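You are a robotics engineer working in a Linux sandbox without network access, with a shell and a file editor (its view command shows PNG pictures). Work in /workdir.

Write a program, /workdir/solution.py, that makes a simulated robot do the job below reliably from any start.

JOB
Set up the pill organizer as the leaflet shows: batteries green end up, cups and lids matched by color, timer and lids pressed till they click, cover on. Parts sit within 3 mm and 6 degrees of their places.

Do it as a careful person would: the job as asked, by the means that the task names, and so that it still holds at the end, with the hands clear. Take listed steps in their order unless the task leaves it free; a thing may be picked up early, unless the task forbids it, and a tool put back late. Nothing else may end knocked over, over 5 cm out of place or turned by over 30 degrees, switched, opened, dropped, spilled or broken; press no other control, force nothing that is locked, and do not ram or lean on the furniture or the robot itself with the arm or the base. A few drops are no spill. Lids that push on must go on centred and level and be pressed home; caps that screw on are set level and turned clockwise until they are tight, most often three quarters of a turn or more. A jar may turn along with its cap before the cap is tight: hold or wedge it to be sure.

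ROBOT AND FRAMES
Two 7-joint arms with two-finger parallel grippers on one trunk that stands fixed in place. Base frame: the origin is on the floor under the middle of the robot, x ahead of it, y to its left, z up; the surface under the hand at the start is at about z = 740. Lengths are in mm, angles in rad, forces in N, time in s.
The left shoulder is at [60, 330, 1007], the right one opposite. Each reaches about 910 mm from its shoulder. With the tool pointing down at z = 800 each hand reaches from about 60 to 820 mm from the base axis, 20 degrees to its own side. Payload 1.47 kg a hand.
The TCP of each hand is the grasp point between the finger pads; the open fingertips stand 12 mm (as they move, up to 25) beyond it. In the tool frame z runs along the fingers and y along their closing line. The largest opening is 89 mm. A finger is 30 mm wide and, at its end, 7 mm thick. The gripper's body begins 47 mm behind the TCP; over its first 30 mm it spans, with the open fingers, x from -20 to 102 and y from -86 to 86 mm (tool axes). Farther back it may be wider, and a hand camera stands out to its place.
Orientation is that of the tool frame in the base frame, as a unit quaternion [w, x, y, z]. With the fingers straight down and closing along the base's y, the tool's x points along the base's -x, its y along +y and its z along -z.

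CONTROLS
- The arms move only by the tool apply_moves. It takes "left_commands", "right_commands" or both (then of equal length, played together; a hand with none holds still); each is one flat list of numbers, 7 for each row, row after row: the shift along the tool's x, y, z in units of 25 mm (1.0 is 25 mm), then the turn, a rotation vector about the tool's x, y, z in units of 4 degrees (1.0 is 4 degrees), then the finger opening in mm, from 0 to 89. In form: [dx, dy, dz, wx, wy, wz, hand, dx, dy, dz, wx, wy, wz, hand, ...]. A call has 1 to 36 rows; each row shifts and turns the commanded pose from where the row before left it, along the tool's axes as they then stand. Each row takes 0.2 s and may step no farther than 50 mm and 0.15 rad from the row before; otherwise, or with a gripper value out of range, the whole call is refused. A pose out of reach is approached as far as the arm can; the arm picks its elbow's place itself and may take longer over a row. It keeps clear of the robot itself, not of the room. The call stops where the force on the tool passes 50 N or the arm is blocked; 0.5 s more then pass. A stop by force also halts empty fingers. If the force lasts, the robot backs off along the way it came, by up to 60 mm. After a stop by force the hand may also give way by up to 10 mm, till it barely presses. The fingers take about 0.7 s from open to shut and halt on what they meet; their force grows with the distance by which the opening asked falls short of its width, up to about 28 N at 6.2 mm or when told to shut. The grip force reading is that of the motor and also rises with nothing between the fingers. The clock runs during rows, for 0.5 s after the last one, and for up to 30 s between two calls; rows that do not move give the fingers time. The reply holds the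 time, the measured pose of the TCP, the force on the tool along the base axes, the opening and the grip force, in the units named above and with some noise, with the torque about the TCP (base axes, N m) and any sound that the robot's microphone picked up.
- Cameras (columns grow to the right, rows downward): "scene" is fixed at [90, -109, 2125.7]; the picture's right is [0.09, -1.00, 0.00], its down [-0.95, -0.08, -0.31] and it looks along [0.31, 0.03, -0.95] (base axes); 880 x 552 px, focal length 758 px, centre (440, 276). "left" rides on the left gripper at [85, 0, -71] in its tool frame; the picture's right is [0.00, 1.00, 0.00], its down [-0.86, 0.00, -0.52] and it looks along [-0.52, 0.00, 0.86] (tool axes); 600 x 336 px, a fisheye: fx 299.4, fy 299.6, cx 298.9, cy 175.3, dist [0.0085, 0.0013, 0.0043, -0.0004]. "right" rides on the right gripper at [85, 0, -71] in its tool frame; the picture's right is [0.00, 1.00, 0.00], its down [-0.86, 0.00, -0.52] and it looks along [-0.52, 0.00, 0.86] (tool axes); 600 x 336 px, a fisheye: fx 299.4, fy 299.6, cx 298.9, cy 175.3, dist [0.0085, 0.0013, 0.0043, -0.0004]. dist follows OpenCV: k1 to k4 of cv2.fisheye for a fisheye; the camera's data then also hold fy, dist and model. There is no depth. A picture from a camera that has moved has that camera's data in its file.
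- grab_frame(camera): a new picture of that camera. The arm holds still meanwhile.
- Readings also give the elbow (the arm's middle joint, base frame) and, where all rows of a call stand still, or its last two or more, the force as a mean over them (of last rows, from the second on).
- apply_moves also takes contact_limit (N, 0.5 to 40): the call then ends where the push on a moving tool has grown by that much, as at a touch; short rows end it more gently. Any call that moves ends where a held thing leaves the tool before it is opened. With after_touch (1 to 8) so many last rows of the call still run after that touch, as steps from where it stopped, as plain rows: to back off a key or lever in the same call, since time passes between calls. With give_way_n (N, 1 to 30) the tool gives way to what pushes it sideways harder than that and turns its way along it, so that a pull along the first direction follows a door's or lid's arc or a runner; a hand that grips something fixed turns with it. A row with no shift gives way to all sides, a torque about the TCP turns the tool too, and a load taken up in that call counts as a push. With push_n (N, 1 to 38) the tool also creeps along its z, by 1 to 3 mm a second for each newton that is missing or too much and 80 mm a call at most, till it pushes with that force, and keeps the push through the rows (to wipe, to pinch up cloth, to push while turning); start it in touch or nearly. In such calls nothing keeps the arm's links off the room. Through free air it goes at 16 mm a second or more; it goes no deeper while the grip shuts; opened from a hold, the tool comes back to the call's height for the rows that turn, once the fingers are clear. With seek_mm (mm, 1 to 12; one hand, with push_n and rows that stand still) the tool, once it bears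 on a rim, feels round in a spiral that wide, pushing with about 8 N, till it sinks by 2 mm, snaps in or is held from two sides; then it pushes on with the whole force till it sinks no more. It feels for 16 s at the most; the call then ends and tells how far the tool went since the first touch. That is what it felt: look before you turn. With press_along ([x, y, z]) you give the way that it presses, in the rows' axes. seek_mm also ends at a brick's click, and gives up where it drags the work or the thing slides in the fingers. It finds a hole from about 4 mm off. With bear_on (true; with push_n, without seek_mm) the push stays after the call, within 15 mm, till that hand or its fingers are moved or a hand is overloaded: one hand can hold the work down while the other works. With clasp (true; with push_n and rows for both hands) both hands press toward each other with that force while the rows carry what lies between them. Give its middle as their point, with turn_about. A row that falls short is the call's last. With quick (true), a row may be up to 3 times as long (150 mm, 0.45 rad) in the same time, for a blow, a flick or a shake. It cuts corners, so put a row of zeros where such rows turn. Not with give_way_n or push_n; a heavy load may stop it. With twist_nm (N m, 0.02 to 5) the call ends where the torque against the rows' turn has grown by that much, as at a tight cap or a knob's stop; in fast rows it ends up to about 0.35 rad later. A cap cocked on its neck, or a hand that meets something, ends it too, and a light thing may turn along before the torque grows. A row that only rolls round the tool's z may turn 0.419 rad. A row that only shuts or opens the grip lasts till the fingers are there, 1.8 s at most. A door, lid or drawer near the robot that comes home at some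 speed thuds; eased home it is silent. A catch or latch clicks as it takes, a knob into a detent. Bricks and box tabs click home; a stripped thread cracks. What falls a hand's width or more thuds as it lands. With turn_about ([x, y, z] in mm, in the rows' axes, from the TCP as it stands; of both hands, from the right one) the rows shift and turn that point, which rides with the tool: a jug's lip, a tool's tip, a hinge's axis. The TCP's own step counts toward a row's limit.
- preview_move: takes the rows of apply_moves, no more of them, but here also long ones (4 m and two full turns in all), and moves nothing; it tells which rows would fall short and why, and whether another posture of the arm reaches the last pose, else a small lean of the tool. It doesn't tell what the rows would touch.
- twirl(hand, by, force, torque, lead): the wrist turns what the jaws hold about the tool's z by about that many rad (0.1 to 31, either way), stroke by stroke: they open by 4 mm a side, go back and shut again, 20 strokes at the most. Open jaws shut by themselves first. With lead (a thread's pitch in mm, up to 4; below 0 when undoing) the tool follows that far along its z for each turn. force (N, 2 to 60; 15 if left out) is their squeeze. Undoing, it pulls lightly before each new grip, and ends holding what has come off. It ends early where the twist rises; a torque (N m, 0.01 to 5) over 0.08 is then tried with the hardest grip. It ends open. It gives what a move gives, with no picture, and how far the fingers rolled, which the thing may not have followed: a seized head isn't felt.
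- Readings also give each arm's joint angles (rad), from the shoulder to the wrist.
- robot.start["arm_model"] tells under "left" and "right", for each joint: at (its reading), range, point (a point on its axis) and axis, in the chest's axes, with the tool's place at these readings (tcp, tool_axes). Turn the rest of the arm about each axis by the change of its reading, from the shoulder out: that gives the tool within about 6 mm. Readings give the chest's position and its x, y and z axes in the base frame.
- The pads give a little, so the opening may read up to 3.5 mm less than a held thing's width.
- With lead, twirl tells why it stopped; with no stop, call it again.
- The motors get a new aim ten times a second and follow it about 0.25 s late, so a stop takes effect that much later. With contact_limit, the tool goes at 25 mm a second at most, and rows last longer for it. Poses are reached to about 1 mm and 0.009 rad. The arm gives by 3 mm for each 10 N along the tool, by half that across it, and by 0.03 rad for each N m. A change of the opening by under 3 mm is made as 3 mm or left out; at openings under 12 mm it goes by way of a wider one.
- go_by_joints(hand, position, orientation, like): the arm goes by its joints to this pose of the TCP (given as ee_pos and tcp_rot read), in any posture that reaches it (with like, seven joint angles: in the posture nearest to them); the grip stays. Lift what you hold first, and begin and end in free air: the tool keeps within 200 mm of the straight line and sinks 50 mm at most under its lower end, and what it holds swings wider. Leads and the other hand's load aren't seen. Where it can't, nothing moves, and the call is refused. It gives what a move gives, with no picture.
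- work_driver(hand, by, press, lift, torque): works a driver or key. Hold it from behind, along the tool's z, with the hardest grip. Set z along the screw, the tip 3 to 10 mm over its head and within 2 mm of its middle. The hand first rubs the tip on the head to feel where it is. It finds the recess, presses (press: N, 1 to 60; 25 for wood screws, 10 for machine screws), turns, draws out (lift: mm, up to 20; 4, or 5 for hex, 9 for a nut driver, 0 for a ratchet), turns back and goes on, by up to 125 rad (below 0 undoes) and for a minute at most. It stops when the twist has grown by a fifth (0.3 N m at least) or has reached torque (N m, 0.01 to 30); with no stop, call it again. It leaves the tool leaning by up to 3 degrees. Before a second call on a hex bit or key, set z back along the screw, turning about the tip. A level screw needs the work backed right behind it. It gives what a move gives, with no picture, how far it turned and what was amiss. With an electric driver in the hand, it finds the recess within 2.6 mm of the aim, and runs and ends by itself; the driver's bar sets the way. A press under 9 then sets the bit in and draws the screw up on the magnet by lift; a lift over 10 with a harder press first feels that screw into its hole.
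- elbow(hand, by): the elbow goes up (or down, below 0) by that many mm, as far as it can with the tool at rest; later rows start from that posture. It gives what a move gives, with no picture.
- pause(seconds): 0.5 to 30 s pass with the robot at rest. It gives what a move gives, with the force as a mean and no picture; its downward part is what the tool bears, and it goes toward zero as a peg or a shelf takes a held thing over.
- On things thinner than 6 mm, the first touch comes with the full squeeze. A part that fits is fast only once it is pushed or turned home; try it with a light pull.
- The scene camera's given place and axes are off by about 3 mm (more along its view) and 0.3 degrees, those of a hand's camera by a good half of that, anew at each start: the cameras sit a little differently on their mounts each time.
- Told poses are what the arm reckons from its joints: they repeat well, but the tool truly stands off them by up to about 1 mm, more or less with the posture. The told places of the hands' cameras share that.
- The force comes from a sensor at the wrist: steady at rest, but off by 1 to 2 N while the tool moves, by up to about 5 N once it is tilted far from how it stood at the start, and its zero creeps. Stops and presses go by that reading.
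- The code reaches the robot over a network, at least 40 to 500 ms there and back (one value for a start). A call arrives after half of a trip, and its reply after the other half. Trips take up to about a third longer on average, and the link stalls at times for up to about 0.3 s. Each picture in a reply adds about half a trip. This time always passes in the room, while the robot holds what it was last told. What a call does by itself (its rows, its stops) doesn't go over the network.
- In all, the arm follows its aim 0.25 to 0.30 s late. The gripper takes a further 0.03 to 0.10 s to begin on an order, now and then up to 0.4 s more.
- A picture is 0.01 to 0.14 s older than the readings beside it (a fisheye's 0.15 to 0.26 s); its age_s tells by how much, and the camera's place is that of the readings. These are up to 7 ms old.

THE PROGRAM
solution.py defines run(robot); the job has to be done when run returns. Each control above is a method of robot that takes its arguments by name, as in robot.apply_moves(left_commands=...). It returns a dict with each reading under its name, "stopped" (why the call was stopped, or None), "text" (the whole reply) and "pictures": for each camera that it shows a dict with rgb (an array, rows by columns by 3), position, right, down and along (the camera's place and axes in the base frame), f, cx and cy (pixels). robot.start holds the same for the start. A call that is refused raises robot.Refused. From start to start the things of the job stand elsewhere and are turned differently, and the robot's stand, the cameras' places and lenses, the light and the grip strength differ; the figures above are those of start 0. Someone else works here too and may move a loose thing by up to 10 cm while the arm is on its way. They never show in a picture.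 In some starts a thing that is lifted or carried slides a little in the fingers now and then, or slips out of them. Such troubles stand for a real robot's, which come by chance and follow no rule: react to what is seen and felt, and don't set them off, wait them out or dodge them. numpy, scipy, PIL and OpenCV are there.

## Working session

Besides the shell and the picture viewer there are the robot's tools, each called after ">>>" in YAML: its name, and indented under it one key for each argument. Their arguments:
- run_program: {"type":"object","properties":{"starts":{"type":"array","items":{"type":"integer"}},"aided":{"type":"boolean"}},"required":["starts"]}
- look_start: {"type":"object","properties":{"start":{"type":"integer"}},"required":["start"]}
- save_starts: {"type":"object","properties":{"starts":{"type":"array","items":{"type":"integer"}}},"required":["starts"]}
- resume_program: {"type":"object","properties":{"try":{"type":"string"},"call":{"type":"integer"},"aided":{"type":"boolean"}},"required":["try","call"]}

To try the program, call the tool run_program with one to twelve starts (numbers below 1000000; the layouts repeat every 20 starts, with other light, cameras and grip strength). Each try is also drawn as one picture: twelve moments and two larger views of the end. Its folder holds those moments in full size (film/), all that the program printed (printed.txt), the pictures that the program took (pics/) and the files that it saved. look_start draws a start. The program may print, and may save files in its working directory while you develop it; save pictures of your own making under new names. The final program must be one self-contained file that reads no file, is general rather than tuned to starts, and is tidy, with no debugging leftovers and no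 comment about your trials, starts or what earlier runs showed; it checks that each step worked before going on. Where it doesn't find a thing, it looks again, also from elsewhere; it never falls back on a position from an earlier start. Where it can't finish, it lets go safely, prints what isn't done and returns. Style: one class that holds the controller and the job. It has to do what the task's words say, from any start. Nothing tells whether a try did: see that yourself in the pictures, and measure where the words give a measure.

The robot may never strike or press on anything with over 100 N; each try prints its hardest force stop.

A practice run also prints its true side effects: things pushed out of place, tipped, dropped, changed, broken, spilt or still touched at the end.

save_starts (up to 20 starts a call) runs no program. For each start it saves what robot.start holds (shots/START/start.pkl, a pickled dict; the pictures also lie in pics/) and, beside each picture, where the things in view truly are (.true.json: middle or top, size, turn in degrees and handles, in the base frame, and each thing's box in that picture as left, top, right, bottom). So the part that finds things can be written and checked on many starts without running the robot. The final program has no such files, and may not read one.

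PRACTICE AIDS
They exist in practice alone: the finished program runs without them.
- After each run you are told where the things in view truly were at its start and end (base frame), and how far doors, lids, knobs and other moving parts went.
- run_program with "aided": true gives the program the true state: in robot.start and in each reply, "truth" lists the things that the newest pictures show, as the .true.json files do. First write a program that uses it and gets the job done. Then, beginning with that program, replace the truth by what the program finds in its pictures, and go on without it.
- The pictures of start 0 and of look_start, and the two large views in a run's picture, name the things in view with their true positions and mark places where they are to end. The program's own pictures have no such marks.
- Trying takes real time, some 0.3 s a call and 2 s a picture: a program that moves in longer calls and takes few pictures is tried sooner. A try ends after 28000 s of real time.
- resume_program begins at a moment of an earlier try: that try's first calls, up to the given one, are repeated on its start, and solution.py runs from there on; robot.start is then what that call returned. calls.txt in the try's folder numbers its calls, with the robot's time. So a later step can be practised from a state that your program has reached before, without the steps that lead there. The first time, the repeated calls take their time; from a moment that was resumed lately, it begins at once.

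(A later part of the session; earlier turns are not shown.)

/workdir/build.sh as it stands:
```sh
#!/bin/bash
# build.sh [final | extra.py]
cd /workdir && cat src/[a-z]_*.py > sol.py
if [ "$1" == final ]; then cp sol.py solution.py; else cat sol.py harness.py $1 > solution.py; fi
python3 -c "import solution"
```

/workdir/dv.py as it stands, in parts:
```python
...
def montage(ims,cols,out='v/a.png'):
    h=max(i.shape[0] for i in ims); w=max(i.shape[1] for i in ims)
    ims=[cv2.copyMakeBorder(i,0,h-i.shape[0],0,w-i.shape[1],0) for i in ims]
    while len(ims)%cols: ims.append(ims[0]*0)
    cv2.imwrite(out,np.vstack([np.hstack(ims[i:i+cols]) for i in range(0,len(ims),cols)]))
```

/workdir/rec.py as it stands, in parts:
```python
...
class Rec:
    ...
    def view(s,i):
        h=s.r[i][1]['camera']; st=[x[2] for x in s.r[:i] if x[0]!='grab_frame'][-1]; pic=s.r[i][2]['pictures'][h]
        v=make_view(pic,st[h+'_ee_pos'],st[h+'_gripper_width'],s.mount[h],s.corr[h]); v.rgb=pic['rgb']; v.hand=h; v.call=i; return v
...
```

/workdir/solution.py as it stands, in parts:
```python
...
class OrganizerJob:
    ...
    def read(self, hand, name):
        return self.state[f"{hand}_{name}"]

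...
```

>>> run_program:
  starts: [4,13,16,0,1,2,5,6,7,10,12,23]

```text
start 4: the program ran to its end; ended at 1855 s after 587 calls; force stops 0; side effects: none; picture: runs/022_start4/film.png
truly, at the start (base frame, mm): pill organizer base middle [597.0, -65.0, 762.0], turned -90.0 degrees; day cup middle [481.0, 232.0, 755.0], turned -5.0 degrees; day cup middle [691.0, 283.0, 755.0], turned 149.0 degrees; day cup middle [372.0, -7.0, 755.0], turned -1.0 degrees; day cup middle [636.0, 196.0, 755.0], turned -84.0 degrees; day cup middle [518.0, 114.0, 755.0], turned -120.0 degrees; day cup middle [579.0, 80.0, 755.0], turned -91.0 degrees; day cup middle [746.0, 13.0, 755.0], turned -113.0 degrees; timer battery middle [766.0, 113.0, 765.0], turned 167.0 degrees; timer battery middle [525.0, 173.0, 765.0], turned 9.0 degrees; dust cover middle [646.0, -392.0, 784.0], turned -70.0 degrees; day lid middle [431.0, -568.0, 747.0], turned 24.0 degrees; day lid middle [660.0, -209.0, 747.0], turned -89.0 degrees; day lid middle [392.0, -200.0, 747.0], turned -86.0 degrees; day lid middle [319.0, -416.0, 747.0], turned 141.0 degrees; day lid middle [591.0, -232.0, 747.0], turned -93.0 degrees
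truly, at the end (base frame, mm): pill organizer base middle [597.0, -65.0, 762.0], turned -90.0 degrees; day cup middle [691.0, 283.0, 755.0], turned 149.0 degrees; day cup middle [372.0, -7.0, 755.0], turned -1.0 degrees; day cup middle [636.0, 196.0, 755.0], turned -84.0 degrees; day cup middle [518.0, 114.0, 755.0], turned -120.0 degrees; day cup middle [562.0, 115.0, 755.0], turned -89.0 degrees; day cup middle [746.0, 13.0, 755.0], turned -113.0 degrees; dust cover middle [646.0, -392.0, 784.0], turned -70.0 degrees; day lid middle [431.0, -568.0, 747.0], turned 24.0 degrees; day lid middle [729.0, -205.0, 747.0], turned -60.0 degrees; day lid middle [392.0, -200.0, 747.0], turned -86.0 degrees; day lid middle [319.0, -416.0, 747.0], turned 141.0 degrees; day lid middle [591.0, -233.0, 747.0], turned -93.0 degrees; day lid middle [526.0, -225.0, 747.0], turned -112.0 degrees; day lid middle [427.0, -323.0, 747.0], turned -69.0 degrees; reminder timer middle [597.0, -65.0, 793.0], turned 39.0 degrees
plan A
('battery', 0) done after 5
('battery', 1) done after 2
('timer', 0) done after 6
sim 1854 s real 3034 s pics 191

start 13: the program ran to its end; ended at 855 s after 293 calls; force stops 0; side effects: none; picture: runs/022_start13/film.png
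truly, at the start (base frame, mm): pill organizer base middle [547.0, -65.0, 762.0], turned -90.0 degrees; day cup middle [321.0, 176.0, 755.0], turned 15.0 degrees; day cup middle [511.0, 256.0, 755.0], turned -97.0 degrees; day cup middle [408.0, 188.0, 755.0], turned 8.0 degrees; day cup middle [527.0, 186.0, 755.0], turned -80.0 degrees; day cup middle [444.0, 119.0, 755.0], turned -119.0 degrees; day cup middle [548.0, 121.0, 755.0], turned -97.0 degrees; day cup middle [715.0, 14.0, 755.0], turned -2.0 degrees; timer battery middle [464.0, 250.0, 765.0], turned 57.0 degrees; timer battery middle [603.0, 116.0, 765.0], turned -160.0 degrees; dust cover middle [618.0, -396.0, 784.0], turned -85.0 degrees; day lid middle [305.0, -446.0, 747.0], turned -148.0 degrees; day lid middle [630.0, -246.0, 747.0], turned -66.0 degrees; day lid middle [368.0, -245.0, 747.0], turned -106.0 degrees; day lid middle [360.0, -352.0, 747.0], turned -10.0 degrees; day lid middle [524.0, -256.0, 747.0], turned 178.0 degrees
truly, at the end (base frame, mm): pill organizer base middle [546.0, -65.0, 762.0], turned -90.0 degrees; day cup middle [321.0, 176.0, 755.0], turned 15.0 degrees; day cup middle [511.0, 256.0, 755.0], turned -97.0 degrees; day cup middle [408.0, 188.0, 755.0], turned 8.0 degrees; day cup middle [527.0, 186.0, 755.0], turned -80.0 degrees; day cup middle [444.0, 119.0, 755.0], turned -119.0 degrees; day cup middle [548.0, 121.0, 755.0], turned -97.0 degrees; day cup middle [715.0, 14.0, 755.0], turned -2.0 degrees; timer battery middle [546.0, -55.0, 779.0], turned -120.0 degrees; timer battery middle [547.0, -76.0, 779.0], turned -178.0 degrees; dust cover middle [618.0, -396.0, 784.0], turned -85.0 degrees; day lid middle [305.0, -446.0, 747.0], turned -148.0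 degrees; day lid middle [630.0, -246.0, 747.0], turned -66.0 degrees; day lid middle [368.0, -245.0, 747.0], turned -106.0 degrees; day lid middle [360.0, -352.0, 747.0], turned -10.0 degrees; day lid middle [524.0, -256.0, 747.0], turned 178.0 degrees
plan A
('battery', 0) done after 2
('battery', 1) done after 2
('timer', 0) done after 1
sim 854 s real 1535 s pics 96

start 16: the program ran to its end; ended at 697 s after 259 calls; force stops 0; side effects: none; picture: runs/022_start16/film.png
truly, at the start (base frame, mm): pill organizer base middle [647.0, -165.0, 762.0], turned -90.0 degrees; day cup middle [381.0, 129.0, 755.0], turned -46.0 degrees; day cup middle [618.0, 155.0, 755.0], turned 120.0 degrees; day cup middle [486.0, 50.0, 755.0], turned -178.0 degrees; day cup middle [549.0, 44.0, 755.0], turned -105.0 degrees; day cup middle [445.0, -120.0, 755.0], turned -88.0 degrees; day cup middle [627.0, 13.0, 755.0], turned -115.0 degrees; day cup middle [813.0, -54.0, 755.0], turned -70.0 degrees; timer battery middle [694.0, 192.0, 765.0], turned 99.0 degrees; timer battery middle [443.0, 96.0, 765.0], turned 50.0 degrees; dust cover middle [889.0, -508.0, 784.0], turned 116.0 degrees; day lid middle [538.0, -660.0, 747.0], turned 167.0 degrees; day lid middle [706.0, -321.0, 747.0], turned 163.0 degrees; day lid middle [469.0, -291.0, 747.0], turned -126.0 degrees; day lid middle [498.0, -538.0, 747.0], turned 148.0 degrees; day lid middle [632.0, -350.0, 747.0], turned 172.0 degrees
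truly, at the end (base frame, mm): pill organizer base middle [647.0, -165.0, 762.0], turned -90.0 degrees; day cup middle [381.0, 129.0, 755.0], turned -46.0 degrees; day cup middle [606.0, -113.0, 769.0], turned 165.0 degrees; day cup middle [662.0, -100.0, 769.0], turned 111.0 degrees; day cup middle [549.0, 44.0, 755.0], turned -105.0 degrees; day cup middle [445.0, -120.0, 755.0], turned -88.0 degrees; day cup middle [632.0, 21.0, 755.0], turned -113.0 degrees; day cup middle [813.0, -54.0, 755.0], turned -70.0 degrees; timer battery middle [694.0, 192.0, 765.0], turned 99.0 degrees; timer battery middle [443.0, 96.0, 765.0], turned 50.0 degrees; dust cover middle [889.0, -508.0, 784.0], turned 116.0 degrees; day lid middle [538.0, -660.0, 747.0], turned 167.0 degrees; day lid middle [606.0, -113.0, 785.0], turned 168.0 degrees; day lid middle [469.0, -291.0, 747.0], turned -126.0 degrees; day lid middle [498.0, -538.0, 747.0], turned 148.0 degrees; day lid middle [632.0, -350.0, 747.0], turned 172.0 degrees
plan B
('cup', 2) done after 1
('cup', 1) done after 1
('lid', 1) done after 2
sim 697 s real 1350 s pics 86

start 0: the program ran to its end; ended at 644 s after 263 calls; force stops 0; side effects: none; picture: runs/022_start0/film.png
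truly, at the start (base frame, mm): pill organizer base middle [537.0, -19.0, 762.0], turned -88.0 degrees; day cup middle [326.0, 151.0, 755.0], turned -83.0 degrees; day cup middle [442.0, 287.0, 755.0], turned -129.0 degrees; day cup middle [440.0, 212.0, 755.0], turned 120.0 degrees; day cup middle [523.0, 279.0, 755.0], turned -108.0 degrees; day cup middle [363.0, 82.0, 755.0], turned -96.0 degrees; day cup middle [500.0, 135.0, 755.0], turned -110.0 degrees; day cup middle [578.0, 140.0, 755.0], turned -95.0 degrees; timer battery middle [558.0, 215.0, 765.0], turned 41.0 degrees; timer battery middle [654.0, 126.0, 765.0], turned 29.0 degrees; dust cover middle [669.0, -332.0, 784.0], turned -100.0 degrees; day lid middle [491.0, -414.0, 747.0], turned 38.0 degrees; day lid middle [599.0, -171.0, 747.0], turned -83.0 degrees; day lid middle [461.0, -255.0, 747.0], turned -134.0 degrees; day lid middle [405.0, -419.0, 747.0], turned -38.0 degrees; day lid middle [484.0, -177.0, 747.0], turned -59.0 degrees
truly, at the end (base frame, mm): pill organizer base middle [537.0, -19.0, 762.0], turned -88.0 degrees; day cup middle [471.0, -22.0, 769.0], turned -90.0 degrees; day cup middle [442.0, 287.0, 755.0], turned -129.0 degrees; day cup middle [440.0, 212.0, 755.0], turned 120.0 degrees; day cup middle [523.0, 279.0, 755.0], turned -108.0 degrees; day cup middle [597.0, -46.0, 769.0], turned -100.0 degrees; day cup middle [553.0, -83.0, 769.0], turned -120.0 degrees; day cup middle [578.0, 140.0, 755.0], turned -95.0 degrees; timer battery middle [558.0, 215.0, 765.0], turned 41.0 degrees; timer battery middle [654.0, 126.0, 765.0], turned 29.0 degrees; dust cover middle [537.0, -19.0, 798.0], turned -94.0 degrees; day lid middle [491.0, -414.0, 747.0], turned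 38.0 degrees; day lid middle [599.0, -171.0, 747.0], turned -83.0 degrees; day lid middle [461.0, -255.0, 747.0], turned -134.0 degrees; day lid middle [405.0, -419.0, 747.0], turned -38.0 degrees; day lid middle [452.0, -175.0, 747.0], turned 7.0 degrees
plan C
('cup', 5) done after 0
('cup', 4) done after 0
('cup', 0) done after 0
('cover', 0) done after 4
sim 644 s real 1233 s pics 88

start 1: the program ran to its end; ended at 1118 s after 378 calls; force stops 0; side effects: none; picture: runs/022_start1/film.png
truly, at the start (base frame, mm): pill organizer base middle [556.0, -49.0, 762.0], turned -93.0 degrees; day cup middle [312.0, 192.0, 755.0], turned 80.0 degrees; day cup middle [419.0, 312.0, 755.0], turned -32.0 degrees; day cup middle [476.0, 136.0, 755.0], turned -86.0 degrees; day cup middle [527.0, 240.0, 755.0], turned -86.0 degrees; day cup middle [312.0, 10.0, 755.0], turned -171.0 degrees; day cup middle [540.0, 150.0, 755.0], turned 57.0 degrees; day cup middle [620.0, 125.0, 755.0], turned -83.0 degrees; timer battery middle [679.0, 97.0, 765.0], turned -159.0 degrees; timer battery middle [431.0, 231.0, 765.0], turned -59.0 degrees; dust cover middle [715.0, -371.0, 784.0], turned -96.0 degrees; day lid middle [394.0, -527.0, 747.0], turned -177.0 degrees; day lid middle [679.0, -206.0, 747.0], turned -64.0 degrees; day lid middle [543.0, -317.0, 747.0], turned -94.0 degrees; day lid middle [452.0, -420.0, 747.0], turned -96.0 degrees; day lid middle [544.0, -206.0, 747.0], turned 15.0 degrees
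truly, at the end (base frame, mm): pill organizer base middle [555.0, -50.0, 762.0], turned -93.0 degrees; day cup middle [312.0, 192.0, 755.0], turned 80.0 degrees; day cup middle [419.0, 312.0, 755.0], turned -32.0 degrees; day cup middle [476.0, 136.0, 755.0], turned -86.0 degrees; day cup middle [527.0, 240.0, 755.0], turned -86.0 degrees; day cup middle [312.0, 10.0, 755.0], turned -171.0 degrees; day cup middle [540.0, 150.0, 755.0], turned 57.0 degrees; day cup middle [620.0, 125.0, 755.0], turned -83.0 degrees; timer battery middle [555.0, -60.0, 779.0], turned 56.0 degrees; timer battery middle [555.0, -39.0, 779.0], turned 145.0 degrees; dust cover middle [715.0, -371.0, 784.0], turned -96.0 degrees; day lid middle [394.0, -527.0, 747.0], turned -177.0 degrees; day lid middle [679.0, -206.0, 747.0], turned -64.0 degrees; day lid middle [543.0, -317.0, 747.0], turned -94.0 degrees; day lid middle [452.0, -420.0, 747.0], turned -96.0 degrees; day lid middle [545.0, -213.0, 747.0], turned 19.0 degrees
plan A
('battery', 0) done after 2
('battery', 1) done after 2
('timer', 0) done after 3
sim 1117 s real 1993 s pics 120

start 2: the program ran to its end; ended at 1128 s after 373 calls; force stops 0; side effects: none; picture: runs/022_start2/film.png
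truly, at the start (base frame, mm): pill organizer base middle [569.0, -80.0, 762.0], turned -92.0 degrees; day cup middle [384.0, 261.0, 755.0], turned -31.0 degrees; day cup middle [521.0, 276.0, 755.0], turned 79.0 degrees; day cup middle [401.0, 74.0, 755.0], turned -137.0 degrees; day cup middle [495.0, 155.0, 755.0], turned -97.0 degrees; day cup middle [478.0, 74.0, 755.0], turned -80.0 degrees; day cup middle [596.0, 77.0, 755.0], turned -84.0 degrees; day cup middle [750.0, 21.0, 755.0], turned -83.0 degrees; timer battery middle [413.0, 147.0, 765.0], turned 115.0 degrees; timer battery middle [715.0, -98.0, 765.0], turned -160.0 degrees; dust cover middle [645.0, -381.0, 784.0], turned -97.0 degrees; day lid middle [500.0, -531.0, 747.0], turned 26.0 degrees; day lid middle [737.0, -174.0, 747.0], turned -93.0 degrees; day lid middle [474.0, -238.0, 747.0], turned 83.0 degrees; day lid middle [403.0, -445.0, 747.0], turned -23.0 degrees; day lid middle [654.0, -236.0, 747.0], turned -92.0 degrees
truly, at the end (base frame, mm): pill organizer base middle [568.0, -81.0, 762.0], turned -92.0 degrees; day cup middle [384.0, 261.0, 755.0], turned -31.0 degrees; day cup middle [521.0, 276.0, 755.0], turned 79.0 degrees; day cup middle [401.0, 74.0, 755.0], turned -137.0 degrees; day cup middle [495.0, 155.0, 755.0], turned -97.0 degrees; day cup middle [478.0, 74.0, 755.0], turned -80.0 degrees; day cup middle [596.0, 77.0, 755.0], turned -84.0 degrees; day cup middle [750.0, 21.0, 755.0], turned -83.0 degrees; timer battery middle [569.0, -70.0, 779.0], turned 66.0 degrees; timer battery middle [568.0, -91.0, 779.0], turned -156.0 degrees; dust cover middle [645.0, -381.0, 784.0], turned -97.0 degrees; day lid middle [500.0, -531.0, 747.0], turned 26.0 degrees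; day lid middle [748.0, -177.0, 747.0], turned -97.0 degrees; day lid middle [474.0, -238.0, 747.0], turned 83.0 degrees; day lid middle [403.0, -445.0, 747.0], turned -23.0 degrees; day lid middle [692.0, -242.0, 747.0], turned 42.0 degrees
plan A
('battery', 0) done after 2
('battery', 1) done after 3
('timer', 0) done after 2
sim 1128 s real 1983 s pics 120

start 5: the program ran to its end; ended at 815 s after 294 calls; force stops 0; side effects: none; picture: runs/022_start5/film.png
truly, at the start (base frame, mm): pill organizer base middle [588.0, -158.0, 762.0], turned -96.0 degrees; day cup middle [272.0, -2.0, 755.0], turned 111.0 degrees; day cup middle [486.0, 175.0, 755.0], turned 101.0 degrees; day cup middle [461.0, 36.0, 755.0], turned 104.0 degrees; day cup middle [536.0, 103.0, 755.0], turned -107.0 degrees; day cup middle [366.0, -79.0, 755.0], turned 146.0 degrees; day cup middle [525.0, 3.0, 755.0], turned -178.0 degrees; day cup middle [663.0, 26.0, 755.0], turned -98.0 degrees; timer battery middle [788.0, 116.0, 765.0], turned 128.0 degrees; timer battery middle [678.0, 150.0, 765.0], turned -14.0 degrees; dust cover middle [611.0, -475.0, 784.0], turned -88.0 degrees; day lid middle [320.0, -614.0, 747.0], turned 138.0 degrees; day lid middle [653.0, -328.0, 747.0], turned -71.0 degrees; day lid middle [362.0, -414.0, 747.0], turned 25.0 degrees; day lid middle [432.0, -516.0, 747.0], turned -61.0 degrees; day lid middle [464.0, -336.0, 747.0], turned -118.0 degrees
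truly, at the end (base frame, mm): pill organizer base middle [588.0, -158.0, 762.0], turned -96.0 degrees; day cup middle [272.0, -2.0, 755.0], turned 111.0 degrees; day cup middle [486.0, 175.0, 755.0], turned 101.0 degrees; day cup middle [461.0, 36.0, 755.0], turned 104.0 degrees; day cup middle [536.0, 103.0, 755.0], turned -107.0 degrees; day cup middle [644.0, -192.0, 769.0], turned 169.0 degrees; day cup middle [596.0, -224.0, 769.0], turned 140.0 degrees; day cup middle [663.0, 26.0, 755.0], turned -98.0 degrees; timer battery middle [788.0, 116.0, 765.0], turned 128.0 degrees; timer battery middle [678.0, 150.0, 765.0], turned -14.0 degrees; dust cover middle [611.0, -475.0, 784.0], turned -88.0 degrees; day lid middle [320.0, -614.0, 747.0], turned 138.0 degrees; day lid middle [653.0, -328.0, 747.0], turned -71.0 degrees; day lid middle [362.0, -414.0, 747.0], turned 25.0 degrees; day lid middle [432.0, -516.0, 747.0], turned -61.0 degrees; day lid middle [644.0, -192.0, 785.0], turned -165.0 degrees
plan B
('cup', 5) done after 2
('cup', 4) done after 2
('lid', 4) done after 1
sim 814 s real 1433 s pics 98

start 6: the program ran to its end; ended at 678 s after 271 calls; force stops 0; side effects: none; picture: runs/022_start6/film.png
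truly, at the start (base frame, mm): pill organizer base middle [569.0, -123.0, 762.0], turned -89.0 degrees; day cup middle [352.0, 152.0, 755.0], turned -6.0 degrees; day cup middle [479.0, 233.0, 755.0], turned 101.0 degrees; day cup middle [347.0, 14.0, 755.0], turned -108.0 degrees; day cup middle [453.0, 142.0, 755.0], turned -63.0 degrees; day cup middle [432.0, 32.0, 755.0], turned -92.0 degrees; day cup middle [530.0, 75.0, 755.0], turned -75.0 degrees; day cup middle [660.0, 61.0, 755.0], turned -79.0 degrees; timer battery middle [664.0, 113.0, 765.0], turned -171.0 degrees; timer battery middle [705.0, 260.0, 765.0], turned -150.0 degrees; dust cover middle [616.0, -428.0, 784.0], turned -92.0 degrees; day lid middle [438.0, -582.0, 747.0], turned 133.0 degrees; day lid middle [631.0, -287.0, 747.0], turned -115.0 degrees; day lid middle [478.0, -391.0, 747.0], turned -84.0 degrees; day lid middle [404.0, -503.0, 747.0], turned 45.0 degrees; day lid middle [459.0, -286.0, 747.0], turned -90.0 degrees
truly, at the end (base frame, mm): pill organizer base middle [569.0, -123.0, 762.0], turned -89.0 degrees; day cup middle [503.0, -124.0, 769.0], turned -17.0 degrees; day cup middle [479.0, 233.0, 755.0], turned 101.0 degrees; day cup middle [582.0, -58.0, 769.0], turned -96.0 degrees; day cup middle [453.0, 142.0, 755.0], turned -63.0 degrees; day cup middle [432.0, 32.0, 755.0], turned -92.0 degrees; day cup middle [530.0, 75.0, 755.0], turned -75.0 degrees; day cup middle [529.0, -175.0, 769.0], turned -83.0 degrees; timer battery middle [664.0, 113.0, 765.0], turned -171.0 degrees; timer battery middle [705.0, 260.0, 765.0], turned -150.0 degrees; dust cover middle [570.0, -124.0, 798.0], turned 21.0 degrees; day lid middle [438.0, -582.0, 747.0], turned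 133.0 degrees; day lid middle [718.0, -408.0, 747.0], turned 52.0 degrees; day lid middle [478.0, -391.0, 747.0], turned -84.0 degrees; day lid middle [404.0, -503.0, 747.0], turned 45.0 degrees; day lid middle [459.0, -286.0, 747.0], turned -90.0 degrees
plan C
('cup', 0) done after 0
('cup', 6) done after 0
('cup', 2) done after 0
('cover', 0) done after 4
sim 678 s real 1305 s pics 88

start 7: the program ran to its end; ended at 491 s after 191 calls; force stops 0; side effects: none; picture: runs/022_start7/film.png
truly, at the start (base frame, mm): pill organizer base middle [555.0, -6.0, 762.0], turned -92.0 degrees; day cup middle [422.0, 326.0, 755.0], turned -29.0 degrees; day cup middle [522.0, 322.0, 755.0], turned -63.0 degrees; day cup middle [472.0, 191.0, 755.0], turned -84.0 degrees; day cup middle [472.0, 256.0, 755.0], turned -100.0 degrees; day cup middle [378.0, 52.0, 755.0], turned -44.0 degrees; day cup middle [530.0, 185.0, 755.0], turned -100.0 degrees; day cup middle [603.0, 149.0, 755.0], turned -101.0 degrees; timer battery middle [659.0, 148.0, 765.0], turned 130.0 degrees; timer battery middle [707.0, 165.0, 765.0], turned 122.0 degrees; dust cover middle [730.0, -355.0, 784.0], turned -19.0 degrees; day lid middle [513.0, -491.0, 747.0], turned -59.0 degrees; day lid middle [602.0, -172.0, 747.0], turned -110.0 degrees; day lid middle [408.0, -230.0, 747.0], turned -69.0 degrees; day lid middle [455.0, -415.0, 747.0], turned -74.0 degrees; day lid middle [503.0, -227.0, 747.0], turned -160.0 degrees
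truly, at the end (base frame, mm): pill organizer base middle [555.0, -6.0, 762.0], turned -92.0 degrees; day cup middle [489.0, -4.0, 769.0], turned -67.0 degrees; day cup middle [522.0, 322.0, 755.0], turned -63.0 degrees; day cup middle [472.0, 191.0, 755.0], turned -84.0 degrees; day cup middle [472.0, 256.0, 755.0], turned -100.0 degrees; day cup middle [378.0, 52.0, 755.0], turned -44.0 degrees; day cup middle [530.0, 185.0, 755.0], turned -100.0 degrees; day cup middle [512.0, -56.0, 769.0], turned -92.0 degrees; timer battery middle [659.0, 148.0, 765.0], turned 130.0 degrees; timer battery middle [707.0, 165.0, 765.0], turned 122.0 degrees; dust cover middle [730.0, -355.0, 784.0], turned -19.0 degrees; day lid middle [489.0, -4.0, 785.0], turned -24.0 degrees; day lid middle [602.0, -172.0, 747.0], turned -110.0 degrees; day lid middle [408.0, -230.0, 747.0], turned -69.0 degrees; day lid middle [455.0, -415.0, 747.0], turned -74.0 degrees; day lid middle [504.0, -224.0, 747.0], turned -159.0 degrees
plan L
('cup', 0) done after 0
('cup', 6) done after 0
('lid', 6) done after 1
('lid', 0) done after 1
sim 491 s real 935 s pics 64

start 10: the program ran to its end; ended at 935 s after 342 calls; force stops 0; side effects: none; picture: runs/022_start10/film.png
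truly, at the start (base frame, mm): pill organizer base middle [597.0, -165.0, 762.0], turned -90.0 degrees; day cup middle [336.0, 77.0, 755.0], turned -137.0 degrees; day cup middle [515.0, 108.0, 755.0], turned 145.0 degrees; day cup middle [419.0, 46.0, 755.0], turned 158.0 degrees; day cup middle [590.0, 90.0, 755.0], turned 12.0 degrees; day cup middle [399.0, -142.0, 755.0], turned -111.0 degrees; day cup middle [510.0, -1.0, 755.0], turned -69.0 degrees; day cup middle [672.0, 15.0, 755.0], turned -81.0 degrees; timer battery middle [748.0, -39.0, 765.0], turned -50.0 degrees; timer battery middle [725.0, 35.0, 765.0], turned -170.0 degrees; dust cover middle [711.0, -514.0, 784.0], turned -101.0 degrees; day lid middle [322.0, -578.0, 747.0], turned 139.0 degrees; day lid middle [747.0, -311.0, 747.0], turned -98.0 degrees; day lid middle [381.0, -327.0, 747.0], turned -62.0 degrees; day lid middle [397.0, -422.0, 747.0], turned 167.0 degrees; day lid middle [630.0, -343.0, 747.0], turned -105.0 degrees
truly, at the end (base frame, mm): pill organizer base middle [597.0, -165.0, 762.0], turned -90.0 degrees; day cup middle [531.0, -165.0, 769.0], turned -24.0 degrees; day cup middle [556.0, -114.0, 769.0], turned 32.0 degrees; day cup middle [419.0, 46.0, 755.0], turned 158.0 degrees; day cup middle [590.0, 90.0, 755.0], turned 12.0 degrees; day cup middle [398.0, -141.0, 755.0], turned -111.0 degrees; day cup middle [510.0, -1.0, 755.0], turned -69.0 degrees; day cup middle [672.0, 15.0, 755.0], turned -81.0 degrees; timer battery middle [748.0, -39.0, 765.0], turned -50.0 degrees; timer battery middle [725.0, 35.0, 765.0], turned -170.0 degrees; dust cover middle [711.0, -514.0, 784.0], turned -101.0 degrees; day lid middle [531.0, -165.0, 785.0], turned 101.0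 degrees; day lid middle [747.0, -311.0, 747.0], turned -98.0 degrees; day lid middle [381.0, -327.0, 747.0], turned -62.0 degrees; day lid middle [397.0, -422.0, 747.0], turned 167.0 degrees; day lid middle [630.0, -343.0, 747.0], turned -105.0 degrees
plan B
('cup', 1) done after 1
('cup', 0) done after 2
('lid', 0) done after 3
sim 935 s real 1619 s pics 110

start 12: the program ran to its end; ended at 1057 s after 378 calls; force stops 0; side effects: none; picture: runs/022_start12/film.png
truly, at the start (base frame, mm): pill organizer base middle [498.0, -62.0, 762.0], turned -96.0 degrees; day cup middle [296.0, 109.0, 755.0], turned 149.0 degrees; day cup middle [499.0, 273.0, 755.0], turned 166.0 degrees; day cup middle [462.0, 125.0, 755.0], turned -84.0 degrees; day cup middle [504.0, 202.0, 755.0], turned -107.0 degrees; day cup middle [435.0, 205.0, 755.0], turned 9.0 degrees; day cup middle [537.0, 112.0, 755.0], turned -91.0 degrees; day cup middle [609.0, 100.0, 755.0], turned 62.0 degrees; timer battery middle [679.0, 96.0, 765.0], turned 107.0 degrees; timer battery middle [389.0, 271.0, 765.0], turned -124.0 degrees; dust cover middle [592.0, -388.0, 784.0], turned -86.0 degrees; day lid middle [471.0, -607.0, 747.0], turned 105.0 degrees; day lid middle [657.0, -233.0, 747.0], turned -114.0 degrees; day lid middle [430.0, -350.0, 747.0], turned -17.0 degrees; day lid middle [430.0, -488.0, 747.0], turned 33.0 degrees; day lid middle [499.0, -224.0, 747.0], turned 166.0 degrees
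truly, at the end (base frame, mm): pill organizer base middle [498.0, -62.0, 762.0], turned -96.0 degrees; day cup middle [433.0, -55.0, 769.0], turned 56.0 degrees; day cup middle [463.0, -6.0, 769.0], turned 173.0 degrees; day cup middle [462.0, 125.0, 755.0], turned -84.0 degrees; day cup middle [504.0, 202.0, 755.0], turned -107.0 degrees; day cup middle [435.0, 205.0, 755.0], turned 9.0 degrees; day cup middle [537.0, 112.0, 755.0], turned -91.0 degrees; day cup middle [609.0, 100.0, 755.0], turned 62.0 degrees; timer battery middle [679.0, 96.0, 765.0], turned 107.0 degrees; timer battery middle [389.0, 271.0, 765.0], turned -124.0 degrees; dust cover middle [592.0, -388.0, 784.0], turned -86.0 degrees; day lid middle [433.0, -55.0, 785.0], turned -137.0 degrees; day lid middle [657.0, -233.0, 747.0], turned -114.0 degrees; day lid middle [430.0, -350.0, 747.0], turned -17.0 degrees; day lid middle [430.0, -488.0, 747.0], turned 33.0 degrees; day lid middle [499.0, -224.0, 747.0], turned 166.0 degrees
plan B
('cup', 1) done after 1
('cup', 0) done after 2
('lid', 0) done after 4
sim 1056 s real 1896 s pics 122

start 23: the program ran to its end; ended at 736 s after 268 calls; force stops 0; side effects: none; picture: runs/022_start23/film.png
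truly, at the start (base frame, mm): pill organizer base middle [543.0, -122.0, 762.0], turned -95.0 degrees; day cup middle [369.0, 95.0, 755.0], turned 135.0 degrees; day cup middle [546.0, 303.0, 755.0], turned 17.0 degrees; day cup middle [363.0, -26.0, 755.0], turned -96.0 degrees; day cup middle [487.0, 114.0, 755.0], turned -2.0 degrees; day cup middle [433.0, 52.0, 755.0], turned -87.0 degrees; day cup middle [665.0, 55.0, 755.0], turned -114.0 degrees; day cup middle [542.0, 96.0, 755.0], turned 92.0 degrees; timer battery middle [679.0, 156.0, 765.0], turned -72.0 degrees; timer battery middle [499.0, 198.0, 765.0], turned 159.0 degrees; dust cover middle [618.0, -440.0, 784.0], turned -92.0 degrees; day lid middle [408.0, -572.0, 747.0], turned 19.0 degrees; day lid middle [675.0, -293.0, 747.0], turned -117.0 degrees; day lid middle [455.0, -388.0, 747.0], turned -93.0 degrees; day lid middle [478.0, -505.0, 747.0], turned 157.0 degrees; day lid middle [521.0, -284.0, 747.0], turned -94.0 degrees
truly, at the end (base frame, mm): pill organizer base middle [543.0, -121.0, 762.0], turned -95.0 degrees; day cup middle [369.0, 95.0, 755.0], turned 135.0 degrees; day cup middle [506.0, -67.0, 769.0], turned -11.0 degrees; day cup middle [563.0, -58.0, 769.0], turned -84.0 degrees; day cup middle [487.0, 114.0, 755.0], turned -2.0 degrees; day cup middle [433.0, 52.0, 755.0], turned -87.0 degrees; day cup middle [665.0, 55.0, 755.0], turned -114.0 degrees; day cup middle [542.0, 96.0, 755.0], turned 92.0 degrees; timer battery middle [679.0, 156.0, 765.0], turned -72.0 degrees; timer battery middle [499.0, 198.0, 765.0], turned 159.0 degrees; dust cover middle [618.0, -440.0, 784.0], turned -92.0 degrees; day lid middle [408.0, -572.0, 747.0], turned 19.0 degrees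; day lid middle [506.0, -67.0, 785.0], turned -64.0 degrees; day lid middle [563.0, -58.0, 785.0], turned -27.0 degrees; day lid middle [478.0, -505.0, 747.0], turned 157.0 degrees; day lid middle [521.0, -284.0, 747.0], turned -94.0 degrees
plan L
('cup', 2) done after 0
('cup', 1) done after 0
('lid', 1) done after 2
('lid', 2) done after 2
sim 736 s real 1428 s pics 89
```

```bash
cd /workdir; for d in runs/022*; do echo $d leant:$(grep -c "leant" $d/log.txt) blocked:$(grep -c "blocked" $d/log.txt) stops:$(grep -o "stops so far: [0-9]*" $d/log.txt | tail -1); done; for s in 4 12 10 2 1; do echo "== $s"; grep -E "TROUBLE|DROP|< hunt|< plan_rescue|< plan_put_down|in_seat" runs/022_start$s/log.txt | sed -E 's/ +/ /g' | cut -c1-170; done
```

```text
runs/022_start0 leant:0 blocked:0 stops:
runs/022_start1 leant:0 blocked:0 stops:
runs/022_start10 leant:0 blocked:0 stops:
runs/022_start12 leant:0 blocked:0 stops:
runs/022_start13 leant:0 blocked:0 stops:
runs/022_start16 leant:0 blocked:0 stops:
runs/022_start2 leant:0 blocked:0 stops:
runs/022_start23 leant:0 blocked:0 stops:
runs/022_start4 leant:0 blocked:0 stops:
runs/022_start5 leant:0 blocked:0 stops:
runs/022_start6 leant:0 blocked:0 stops:
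runs/022_start7 leant:0 blocked:0 stops:
== 4
 145.4 #49 DROP ('battery', 0) [558.76 76.21 828.06 -0.45 1.1 ]
 145.4 #49 TROUBLE it slipped out of the fingers
 244.3 #81 < hunt (battery0[581.33 85.55 746.75] l90.9 s0.92/247, (view, view, view, view))
 244.3 #81 in_seat False
 244.3 #81 in_seat False
 244.3 #81 < plan_rescue (left, [598.02 85.06 767.68 -0.03 0. ], 23.00, battery0[-16.7 0. 20.93] l89.1 s0.92/247)
 276.2 #86 < plan_put_down [434.07 91.01 768.32 -0.57 0. ]
 286.9 #90 TROUBLE the battery had to be put on a free spot first
 372.2 #120 < hunt (battery0[420.27 99.72 746.36] l90.0 s0.92/280, (view, view, view, view))
 372.2 #120 in_seat False
 372.2 #120 in_seat False
 372.2 #120 < plan_rescue (right, [402.36 111.45 770.51 2.56 -0.61], 23.00, battery0[-3.68 0. 32.06] l125.0 s0.92/280)
 406.4 #125 < plan_put_down [369.64 98.19 786.66 1.13 0.96]
 420.5 #129 TROUBLE the battery had to be put on a free spot first
 505.6 #164 TROUBLE it slipped out of the fingers
 601.4 #195 < hunt (battery0[465.52 40.7 746.75] l89.8 s0.94/316, (view, view, view, view))
 601.4 #195 in_seat False
 601.4 #195 in_seat False
 601.4 #195 < plan_rescue (left, [475.82 36.57 771.33 -0.38 -0.52], 23.00, battery0[ 2.68 -0. 26.84] l120.2 s0.94/316)
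 631.6 #199 < plan_put_down [429.77 82.35 776.37 -1.14 1.05]
 644.7 #203 TROUBLE the battery had to be put on a free spot first
 761.9 #253 DROP ('battery', 1) [652.95 6.38 847.5 -0.95 0.26]
 761.9 #253 TROUBLE it slipped out of the fingers
 854.0 #284 < hunt (battery1[653.45 5.57 779.23] l0.4 s0.91/246, (view, view, view, view))
 854.0 #284 in_seat False
 854.0 #284 < plan_rescue (left, [650.35 7.79 794.12 -0.62 0.52], 23.00, battery1[-4.15 -0. 14.79] l149.6 s0.91/246)
 900.8 #289 < plan_put_down [397.64 -97.01 780.18 -0.9 0.52]
 912.7 #293 TROUBLE the battery had to be put on a free spot first
1007.5 #324 < hunt (battery1[399.29 -99.72 765.25] l0.0 s0.91/246, (view, view, view, view))
1007.5 #324 in_seat False
1071.3 #350 DROP ('timer', 0) [611.42 -85.05 862.55 0.42 0.8 ]
1071.3 #350 TROUBLE it slipped out of the fingers
1175.7 #383 < hunt (timer0[ 689.69 -162.4 764.8 ] l88.8 s0.83/304, (view, view, view, view))
1175.7 #383 in_seat False
1175.7 #383 < plan_rescue (left, [ 686.5 -152.13 780.12 -1.27 0.87], 57.40, timer0[-4.83 -0. 18.08] l141.2 s0.83/304)
1208.2 #389 < plan_put_down [390.86 130.66 771.14 -0.71 -0.61]
1211.6 #390 TROUBLE it slipped out of the fingers
1339.7 #432 TROUBLE it is not to be seen
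1448.7 #466 < hunt (timer0[ 597.37 -191.36 764.43] l157.5 s0.80/250, (view, view, view, view))
1448.7 #466 in_seat False
1448.7 #466 < plan_rescue (left, [ 597.56 -186.59 778.14 -1.61 0.61], 57.40, timer0[-3.94 -0. 13.97] l57.5 s0.80/250)
1487.5 #471 < plan_put_down [408.85 114.53 775.06 -0.55 -0.52]
1501.8 #475 TROUBLE the timer had to be put on a free spot first
1599.5 #506 < hunt (timer0[402.03 119.63 763.64] l88.5 s0.74/341, (view, view, view, view))
1599.5 #506 in_seat False
1599.5 #506 < plan_rescue (left, [394.62 124.31 775.84 -0.56 0.79], 57.40, timer0[-2.43 0. 14.82] l136.5 s0.74/341)
1628.3 #510 < plan_put_down [408.93 114.49 771.66 -0.55 -0.61]
1641.3 #514 TROUBLE the timer had to be put on a free spot first
1700.3 #539 TROUBLE it is not where it was
1796.9 #569 < hunt (timer0[361.45 155.43 757.5 ] l0.0 s0.87/326, (view, view, view, view))
1796.9 #569 in_seat False
== 12
 129.6 #49 DROP ('cup', 1) [470.13 73.57 827.71 -0.53 0. ]
 129.6 #49 TROUBLE it slipped out of the fingers
 214.9 #79 < hunt (cup1[468.08 61.36 755. ] l0.0 s0.83/230, (view, view, view, view))
 214.9 #79 in_seat False
 259.7 #104 DROP ('cup', 0) [394.18 -27.36 824. -1.21 -0. ]
 259.7 #104 TROUBLE it slipped out of the fingers
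 329.6 #134 < hunt (cup0[342.04 -17.28 760.11] l88.5 s0.83/283, (view, view, view, view))
 329.6 #134 in_seat False
 329.6 #134 < plan_rescue (left, [338.28 -17.13 774.94 -0.04 0.52], 47.00, cup0[-4.16 -0. 14.73] l121.5 s0.83/283)
 360.0 #139 < plan_put_down [361.58 128.25 771. -1.44 -0.61]
 371.9 #143 TROUBLE the red cup had to be put on a free spot first
 464.8 #175 < hunt (cup0[360.35 133.75 755. ] l0.0 s0.94/262, (view, view, view, view))
 464.8 #175 in_seat False
 516.2 #202 DROP ('lid', 0) [ 451.42 -363.82 850.13 0.83 -0.35]
 516.2 #202 TROUBLE it slipped out of the fingers
 608.5 #235 < hunt (lid0[ 490.78 -435.03 747. ] l180.0 s0.65/196, (view, view, view, view))
 608.5 #235 in_seat False
 608.5 #235 < plan_rescue (right, [ 490.49 -435.2 767.06 0.52 0.09], 49.00, lid0[-1.41 -0. 20.01] l5.0 s0.65/196)
 637.7 #239 < plan_put_down [ 353.43 -404.73 771.62 -1.16 1.05]
 650.8 #243 TROUBLE the red lid had to be put on a free spot first
 744.6 #278 < hunt (lid0[ 372.88 -432.7 747. ] l180.0 s0.79/204, (view, view, view, view))
 744.6 #278 in_seat False
 744.6 #278 < plan_rescue (right, [ 375.95 -433.82 768.8 -0.35 -0.52], 49.00, lid0[ 8.08 0. 20.51] l30.0 s0.79/204)
 779.4 #282 < plan_put_down [ 351.38 -399.97 766.91 -1.16 1.05]
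 795.0 #287 TROUBLE the red lid had to be put on a free spot first
 893.7 #321 < hunt (lid0[ 371.22 -415.34 760.26] l89.4 s0.85/225, (view, view, view, view))
 893.7 #321 in_seat False
 893.7 #321 < plan_rescue (right, [ 375.56 -425.47 777.66 -1.17 -0.26], 49.00, lid0[-6.14 -0. 19.65] l105.6 s0.85/225)
 927.1 #325 < plan_put_down [ 355.03 -408.45 769.56 -1.16 0.96]
 938.3 #329 TROUBLE the red lid had to be put on a free spot first
1021.7 #362 < hunt (lid0[ 357.08 -416.97 747. ] l0.0 s0.74/218, (view, view, view, view))
1021.7 #362 in_seat False
== 10
 133.1 #49 DROP ('cup', 1) [549.56 -65.96 828.2 -0.67 1.1 ]
 133.1 #49 TROUBLE it slipped out of the fingers
 214.0 #80 < hunt (cup1[583.56 -39.86 755. ] l0.0 s0.79/245, (view, view, view, view))
 214.0 #80 in_seat False
 275.6 #108 DROP ('cup', 0) [480.64 -94.61 812.33 -1.17 1.1 ]
 275.6 #108 TROUBLE it slipped out of the fingers
 352.7 #141 < hunt (cup0[ 438.63 -150.35 758.09] l88.0 s0.93/275, (view, view, view, view))
 352.7 #141 in_seat False
 352.7 #141 < plan_rescue (left, [ 444.92 -165.87 775.21 -1.18 -0.09], 51.49, cup0[-15.2 0. 18.51] l97.0 s0.93/275)
 387.4 #148 < plan_put_down [358.68 -31.67 783.57 -1.41 1.05]
 397.9 #152 TROUBLE the red cup had to be put on a free spot first
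 485.4 #184 < hunt (cup0[358.43 -27.24 755. ] l0.0 s0.97/265, (view, view, view, view))
 485.4 #184 in_seat False
 546.3 #212 DROP ('lid', 0) [ 451.44 -325.93 818.45 0.03 0.5 ]
 546.3 #212 TROUBLE it slipped out of the fingers
 630.6 #243 < hunt (lid0[ 418.75 -380.03 747. ] l180.0 s0.89/195, (view, view, view, view))
 630.6 #243 in_seat False
 630.6 #243 < plan_rescue (right, [ 421.25 -377.93 768.8 0.7 -0.52], 49.00, lid0[ 8.08 0. 20.51] l30.0 s0.89/195)
 664.7 #247 < plan_put_down [ 453.64 -479.14 766.91 -1.27 1.05]
 680.7 #252 TROUBLE the red lid had to be put on a free spot first
 764.6 #284 < hunt (lid0[ 462.33 -499.21 759.41] l90.7 s0.94/226, (view, view, view, view))
 764.6 #284 in_seat False
 764.6 #284 < plan_rescue (right, [ 465.53 -509.76 776.76 -1.28 -0.26], 49.00, lid0[-6.16 0. 19.61] l104.3 s0.94/226)
 791.4 #288 < plan_put_down [ 468.38 -495.29 769.92 -0.38 0.96]
 804.0 #292 TROUBLE the red lid had to be put on a free spot first
 898.2 #326 < hunt (lid0[ 477.58 -499.21 747. ] l0.0 s0.85/218, (view, view, view, view))
 898.2 #326 in_seat False
== 2
 138.5 #48 DROP ('battery', 0) [653.17 -88.63 827.18 0.38 0.89]
 138.5 #48 TROUBLE it slipped out of the fingers
 239.7 #79 < hunt (battery0[ 717.36 -161.35 747.22] l89.9 s0.90/326, (view, view, view, view))
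 239.7 #79 in_seat False
 239.7 #79 in_seat False
 239.7 #79 < plan_rescue (right, [ 690.45 -174.57 767.71 0.46 0.96], 23.00, battery0[ 0.41 -0. 36.31] l145.1 s0.90/326)
 273.0 #85 < plan_put_down [ 379.62 -234.11 795.24 0.29 -0.61]
 286.5 #89 TROUBLE the battery had to be put on a free spot first
 375.4 #121 < hunt (battery0[ 358.96 -240.29 765.25] l0.0 s0.88/244, (view, view, view, view))
 375.4 #121 in_seat False
 375.4 #121 in_seat False
 440.1 #147 DROP ('battery', 1) [570.59 -57.85 882.78 -1.5 0.17]
 440.1 #147 TROUBLE it slipped out of the fingers
 530.2 #178 < hunt (battery1[586.42 -21.17 766.37] l102.0 s0.82/265, (view, view, view, view))
 530.2 #178 in_seat False
 530.2 #178 < plan_rescue (left, [581.59 -36.68 792.5 -1.87 0.09], 23.00, battery1[-18.46 0. 24.61] l83.0 s0.82/265)
 564.4 #183 < plan_put_down [414.31 -34.73 770.77 -0.8 -0.09]
 576.4 #187 TROUBLE the battery had to be put on a free spot first
 668.8 #218 < hunt (battery1[400.94 -21.2 746.89] l90.1 s0.96/296, (view, view, view, view))
 668.8 #218 in_seat False
 668.8 #218 < plan_rescue (left, [385.58 -5.47 767.38 -0.8 0.96], 23.00, battery1[-4.18 0. 29.76] l144.9 s0.96/296)
 700.6 #223 < plan_put_down [366.18 -79.53 787.25 -1.26 -0.61]
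 713.2 #227 TROUBLE the battery had to be put on a free spot first
 827.5 #279 DROP ('timer', 0) [ 621.16 -219.51 827.74 0.23 0.59]
 827.5 #279 TROUBLE it slipped out of the fingers
 925.3 #310 < hunt (timer0[ 709.4 -197.1 764.3] l90.1 s0.77/337, (view, view, view, view))
 925.3 #310 in_seat False
 925.3 #310 < plan_rescue (right, [ 709.52 -197.69 783.68 -1.37 -0.26], 57.40, timer0[ 4.43 0. 18.88] l104.9 s0.77/337)
 960.0 #316 < plan_put_down [ 434.11 -322.39 768.85 -1.25 1.05]
 972.4 #320 TROUBLE the timer had to be put on a free spot first
1074.6 #355 < hunt (timer0[ 442.86 -346.52 757.5 ] l0.0 s0.89/325, (view, view, view, view))
1074.6 #355 in_seat False
== 1
 135.2 #49 DROP ('battery', 0) [615.36 27.28 827.69 -0.59 0.79]
 135.2 #49 TROUBLE it slipped out of the fingers
 229.5 #79 < hunt (battery0[626.85 15.98 760.3 ] l89.9 s0.87/329, (view, view, view, view))
 229.5 #79 in_seat False
 229.5 #79 in_seat False
 229.5 #79 < plan_rescue (right, [614.2 30.29 784.88 2.29 -0.52], 23.00, battery0[-4.25 -0. 30.84] l120.1 s0.87/329)
 264.3 #85 < plan_put_down [391.73 56.85 784.37 1.23 1.05]
 278.2 #89 TROUBLE the battery had to be put on a free spot first
 377.1 #123 < hunt (battery0[399.77 79.65 765.25] l0.0 s0.87/250, (view, view, view, view))
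 377.1 #123 in_seat False
 377.1 #123 in_seat False
 436.3 #149 DROP ('battery', 1) [518.31 77.25 846.58 -0.49 0.18]
 436.3 #149 TROUBLE it slipped out of the fingers
 524.8 #179 < hunt (battery1[493.93 78. 746.55] l90.2 s0.93/303, (view, view, view, view))
 524.8 #179 in_seat False
 524.8 #179 < plan_rescue (left, [487.95 78.1 767.04 -0.02 0.96], 23.00, battery1[-13.35 -0. 16.65] l144.8 s0.93/303)
 551.8 #183 < plan_put_down [403.39 19.79 771.26 -1.4 -0.61]
 565.7 #187 TROUBLE the battery had to be put on a free spot first
 660.6 #218 < hunt (battery1[400.33 39.95 765.25] l0.0 s0.86/246, (view, view, view, view))
 660.6 #218 in_seat False
 725.3 #247 DROP ('timer', 0) [540.51 -77.67 871.48 0.46 0.8 ]
 725.3 #247 TROUBLE it slipped out of the fingers
 822.0 #279 < hunt (timer0[ 532.04 -168.6 762.35] l157.8 s0.58/244, (view, view, view, view))
 822.0 #279 in_seat False
 822.0 #279 < plan_rescue (right, [ 532.13 -168.18 778.7 1.42 -0.17], 59.46, timer0[ 2.42 -0. 16.18] l31.9 s0.58/244)
 850.3 #283 < plan_put_down [ 372.81 -326.59 770.98 -1.08 1.05]
 866.7 #289 TROUBLE the timer had to be put on a free spot first
 970.4 #323 < hunt (timer0[ 377.61 -334.52 763.36] l89.9 s0.72/345, (view, view, view, view))
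 970.4 #323 in_seat False
 970.4 #323 < plan_rescue (right, [ 384.07 -342.74 777.12 -0.91 -0.52], 62.40, timer0[-2.17 0. 17.14] l120.1 s0.72/345)
 995.2 #327 < plan_put_down [ 373.95 -331.27 771.11 1.08 0.96]
1009.9 #332 TROUBLE the timer had to be put on a free spot first
```

```bash
cd /workdir; ./build.sh final; python3 -m pyflakes solution.py 2>&1 | head; python3 - <<'E'
import ast,re
s=open('solution.py').read(); t=ast.parse(s)
names=[n.name for n in ast.walk(t) if isinstance(n,(ast.FunctionDef,ast.ClassDef))]+[x.id for n in t.body if isinstance(n,ast.Assign) for tg in n.targets for x in ast.walk(tg) if isinstance(x,ast.Name)]
print('unused',[n for n in names if len(re.findall(r'\b'+n+r'\b',s))<2])
for f in ast.walk(t):
    if isinstance(f,ast.FunctionDef):
        used={x.id for x in ast.walk(f) if isinstance(x,ast.Name) and isinstance(x.ctx,ast.Load)}
        st={x.id for x in ast.walk(f) if isinstance(x,ast.Name) and isinstance(x.ctx,ast.Store)}|{a.arg for a in f.args.args}
        if st-used-{'_','self'}: print(f.name,st-used-{'_','self'})
print(len(s.split('\n')),max(map(len,s.split('\n'))))
E
grep -n "open(\|pickle\|trial\|start [0-9]" solution.py; python3 - <<'E'
import sys; sys.path.insert(0,'/workdir')
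from rec import *
r=Rec('022_start23'); cs=r.pics[:8]
v=r.view(cs[3]); w=r.view(cs[5])
montage([cv2.resize(x.rgb[:,:,::-1],None,fx=2.5,fy=2.5,interpolation=cv2.INTER_CUBIC) for x in (v,w)],1)
E
```

```text
python3.13: No module named pyflakes
unused ['__init__']
blobs {'count'}
1580 130
509:    def is_open(view, place):
518:            if not is_open(view, part.p) or any(suits(old, (part.kind, part.day)) and apart(old, part) < 5 for old in tried):
528:            if part.score > 0.45 and is_open(view, part.p):
```

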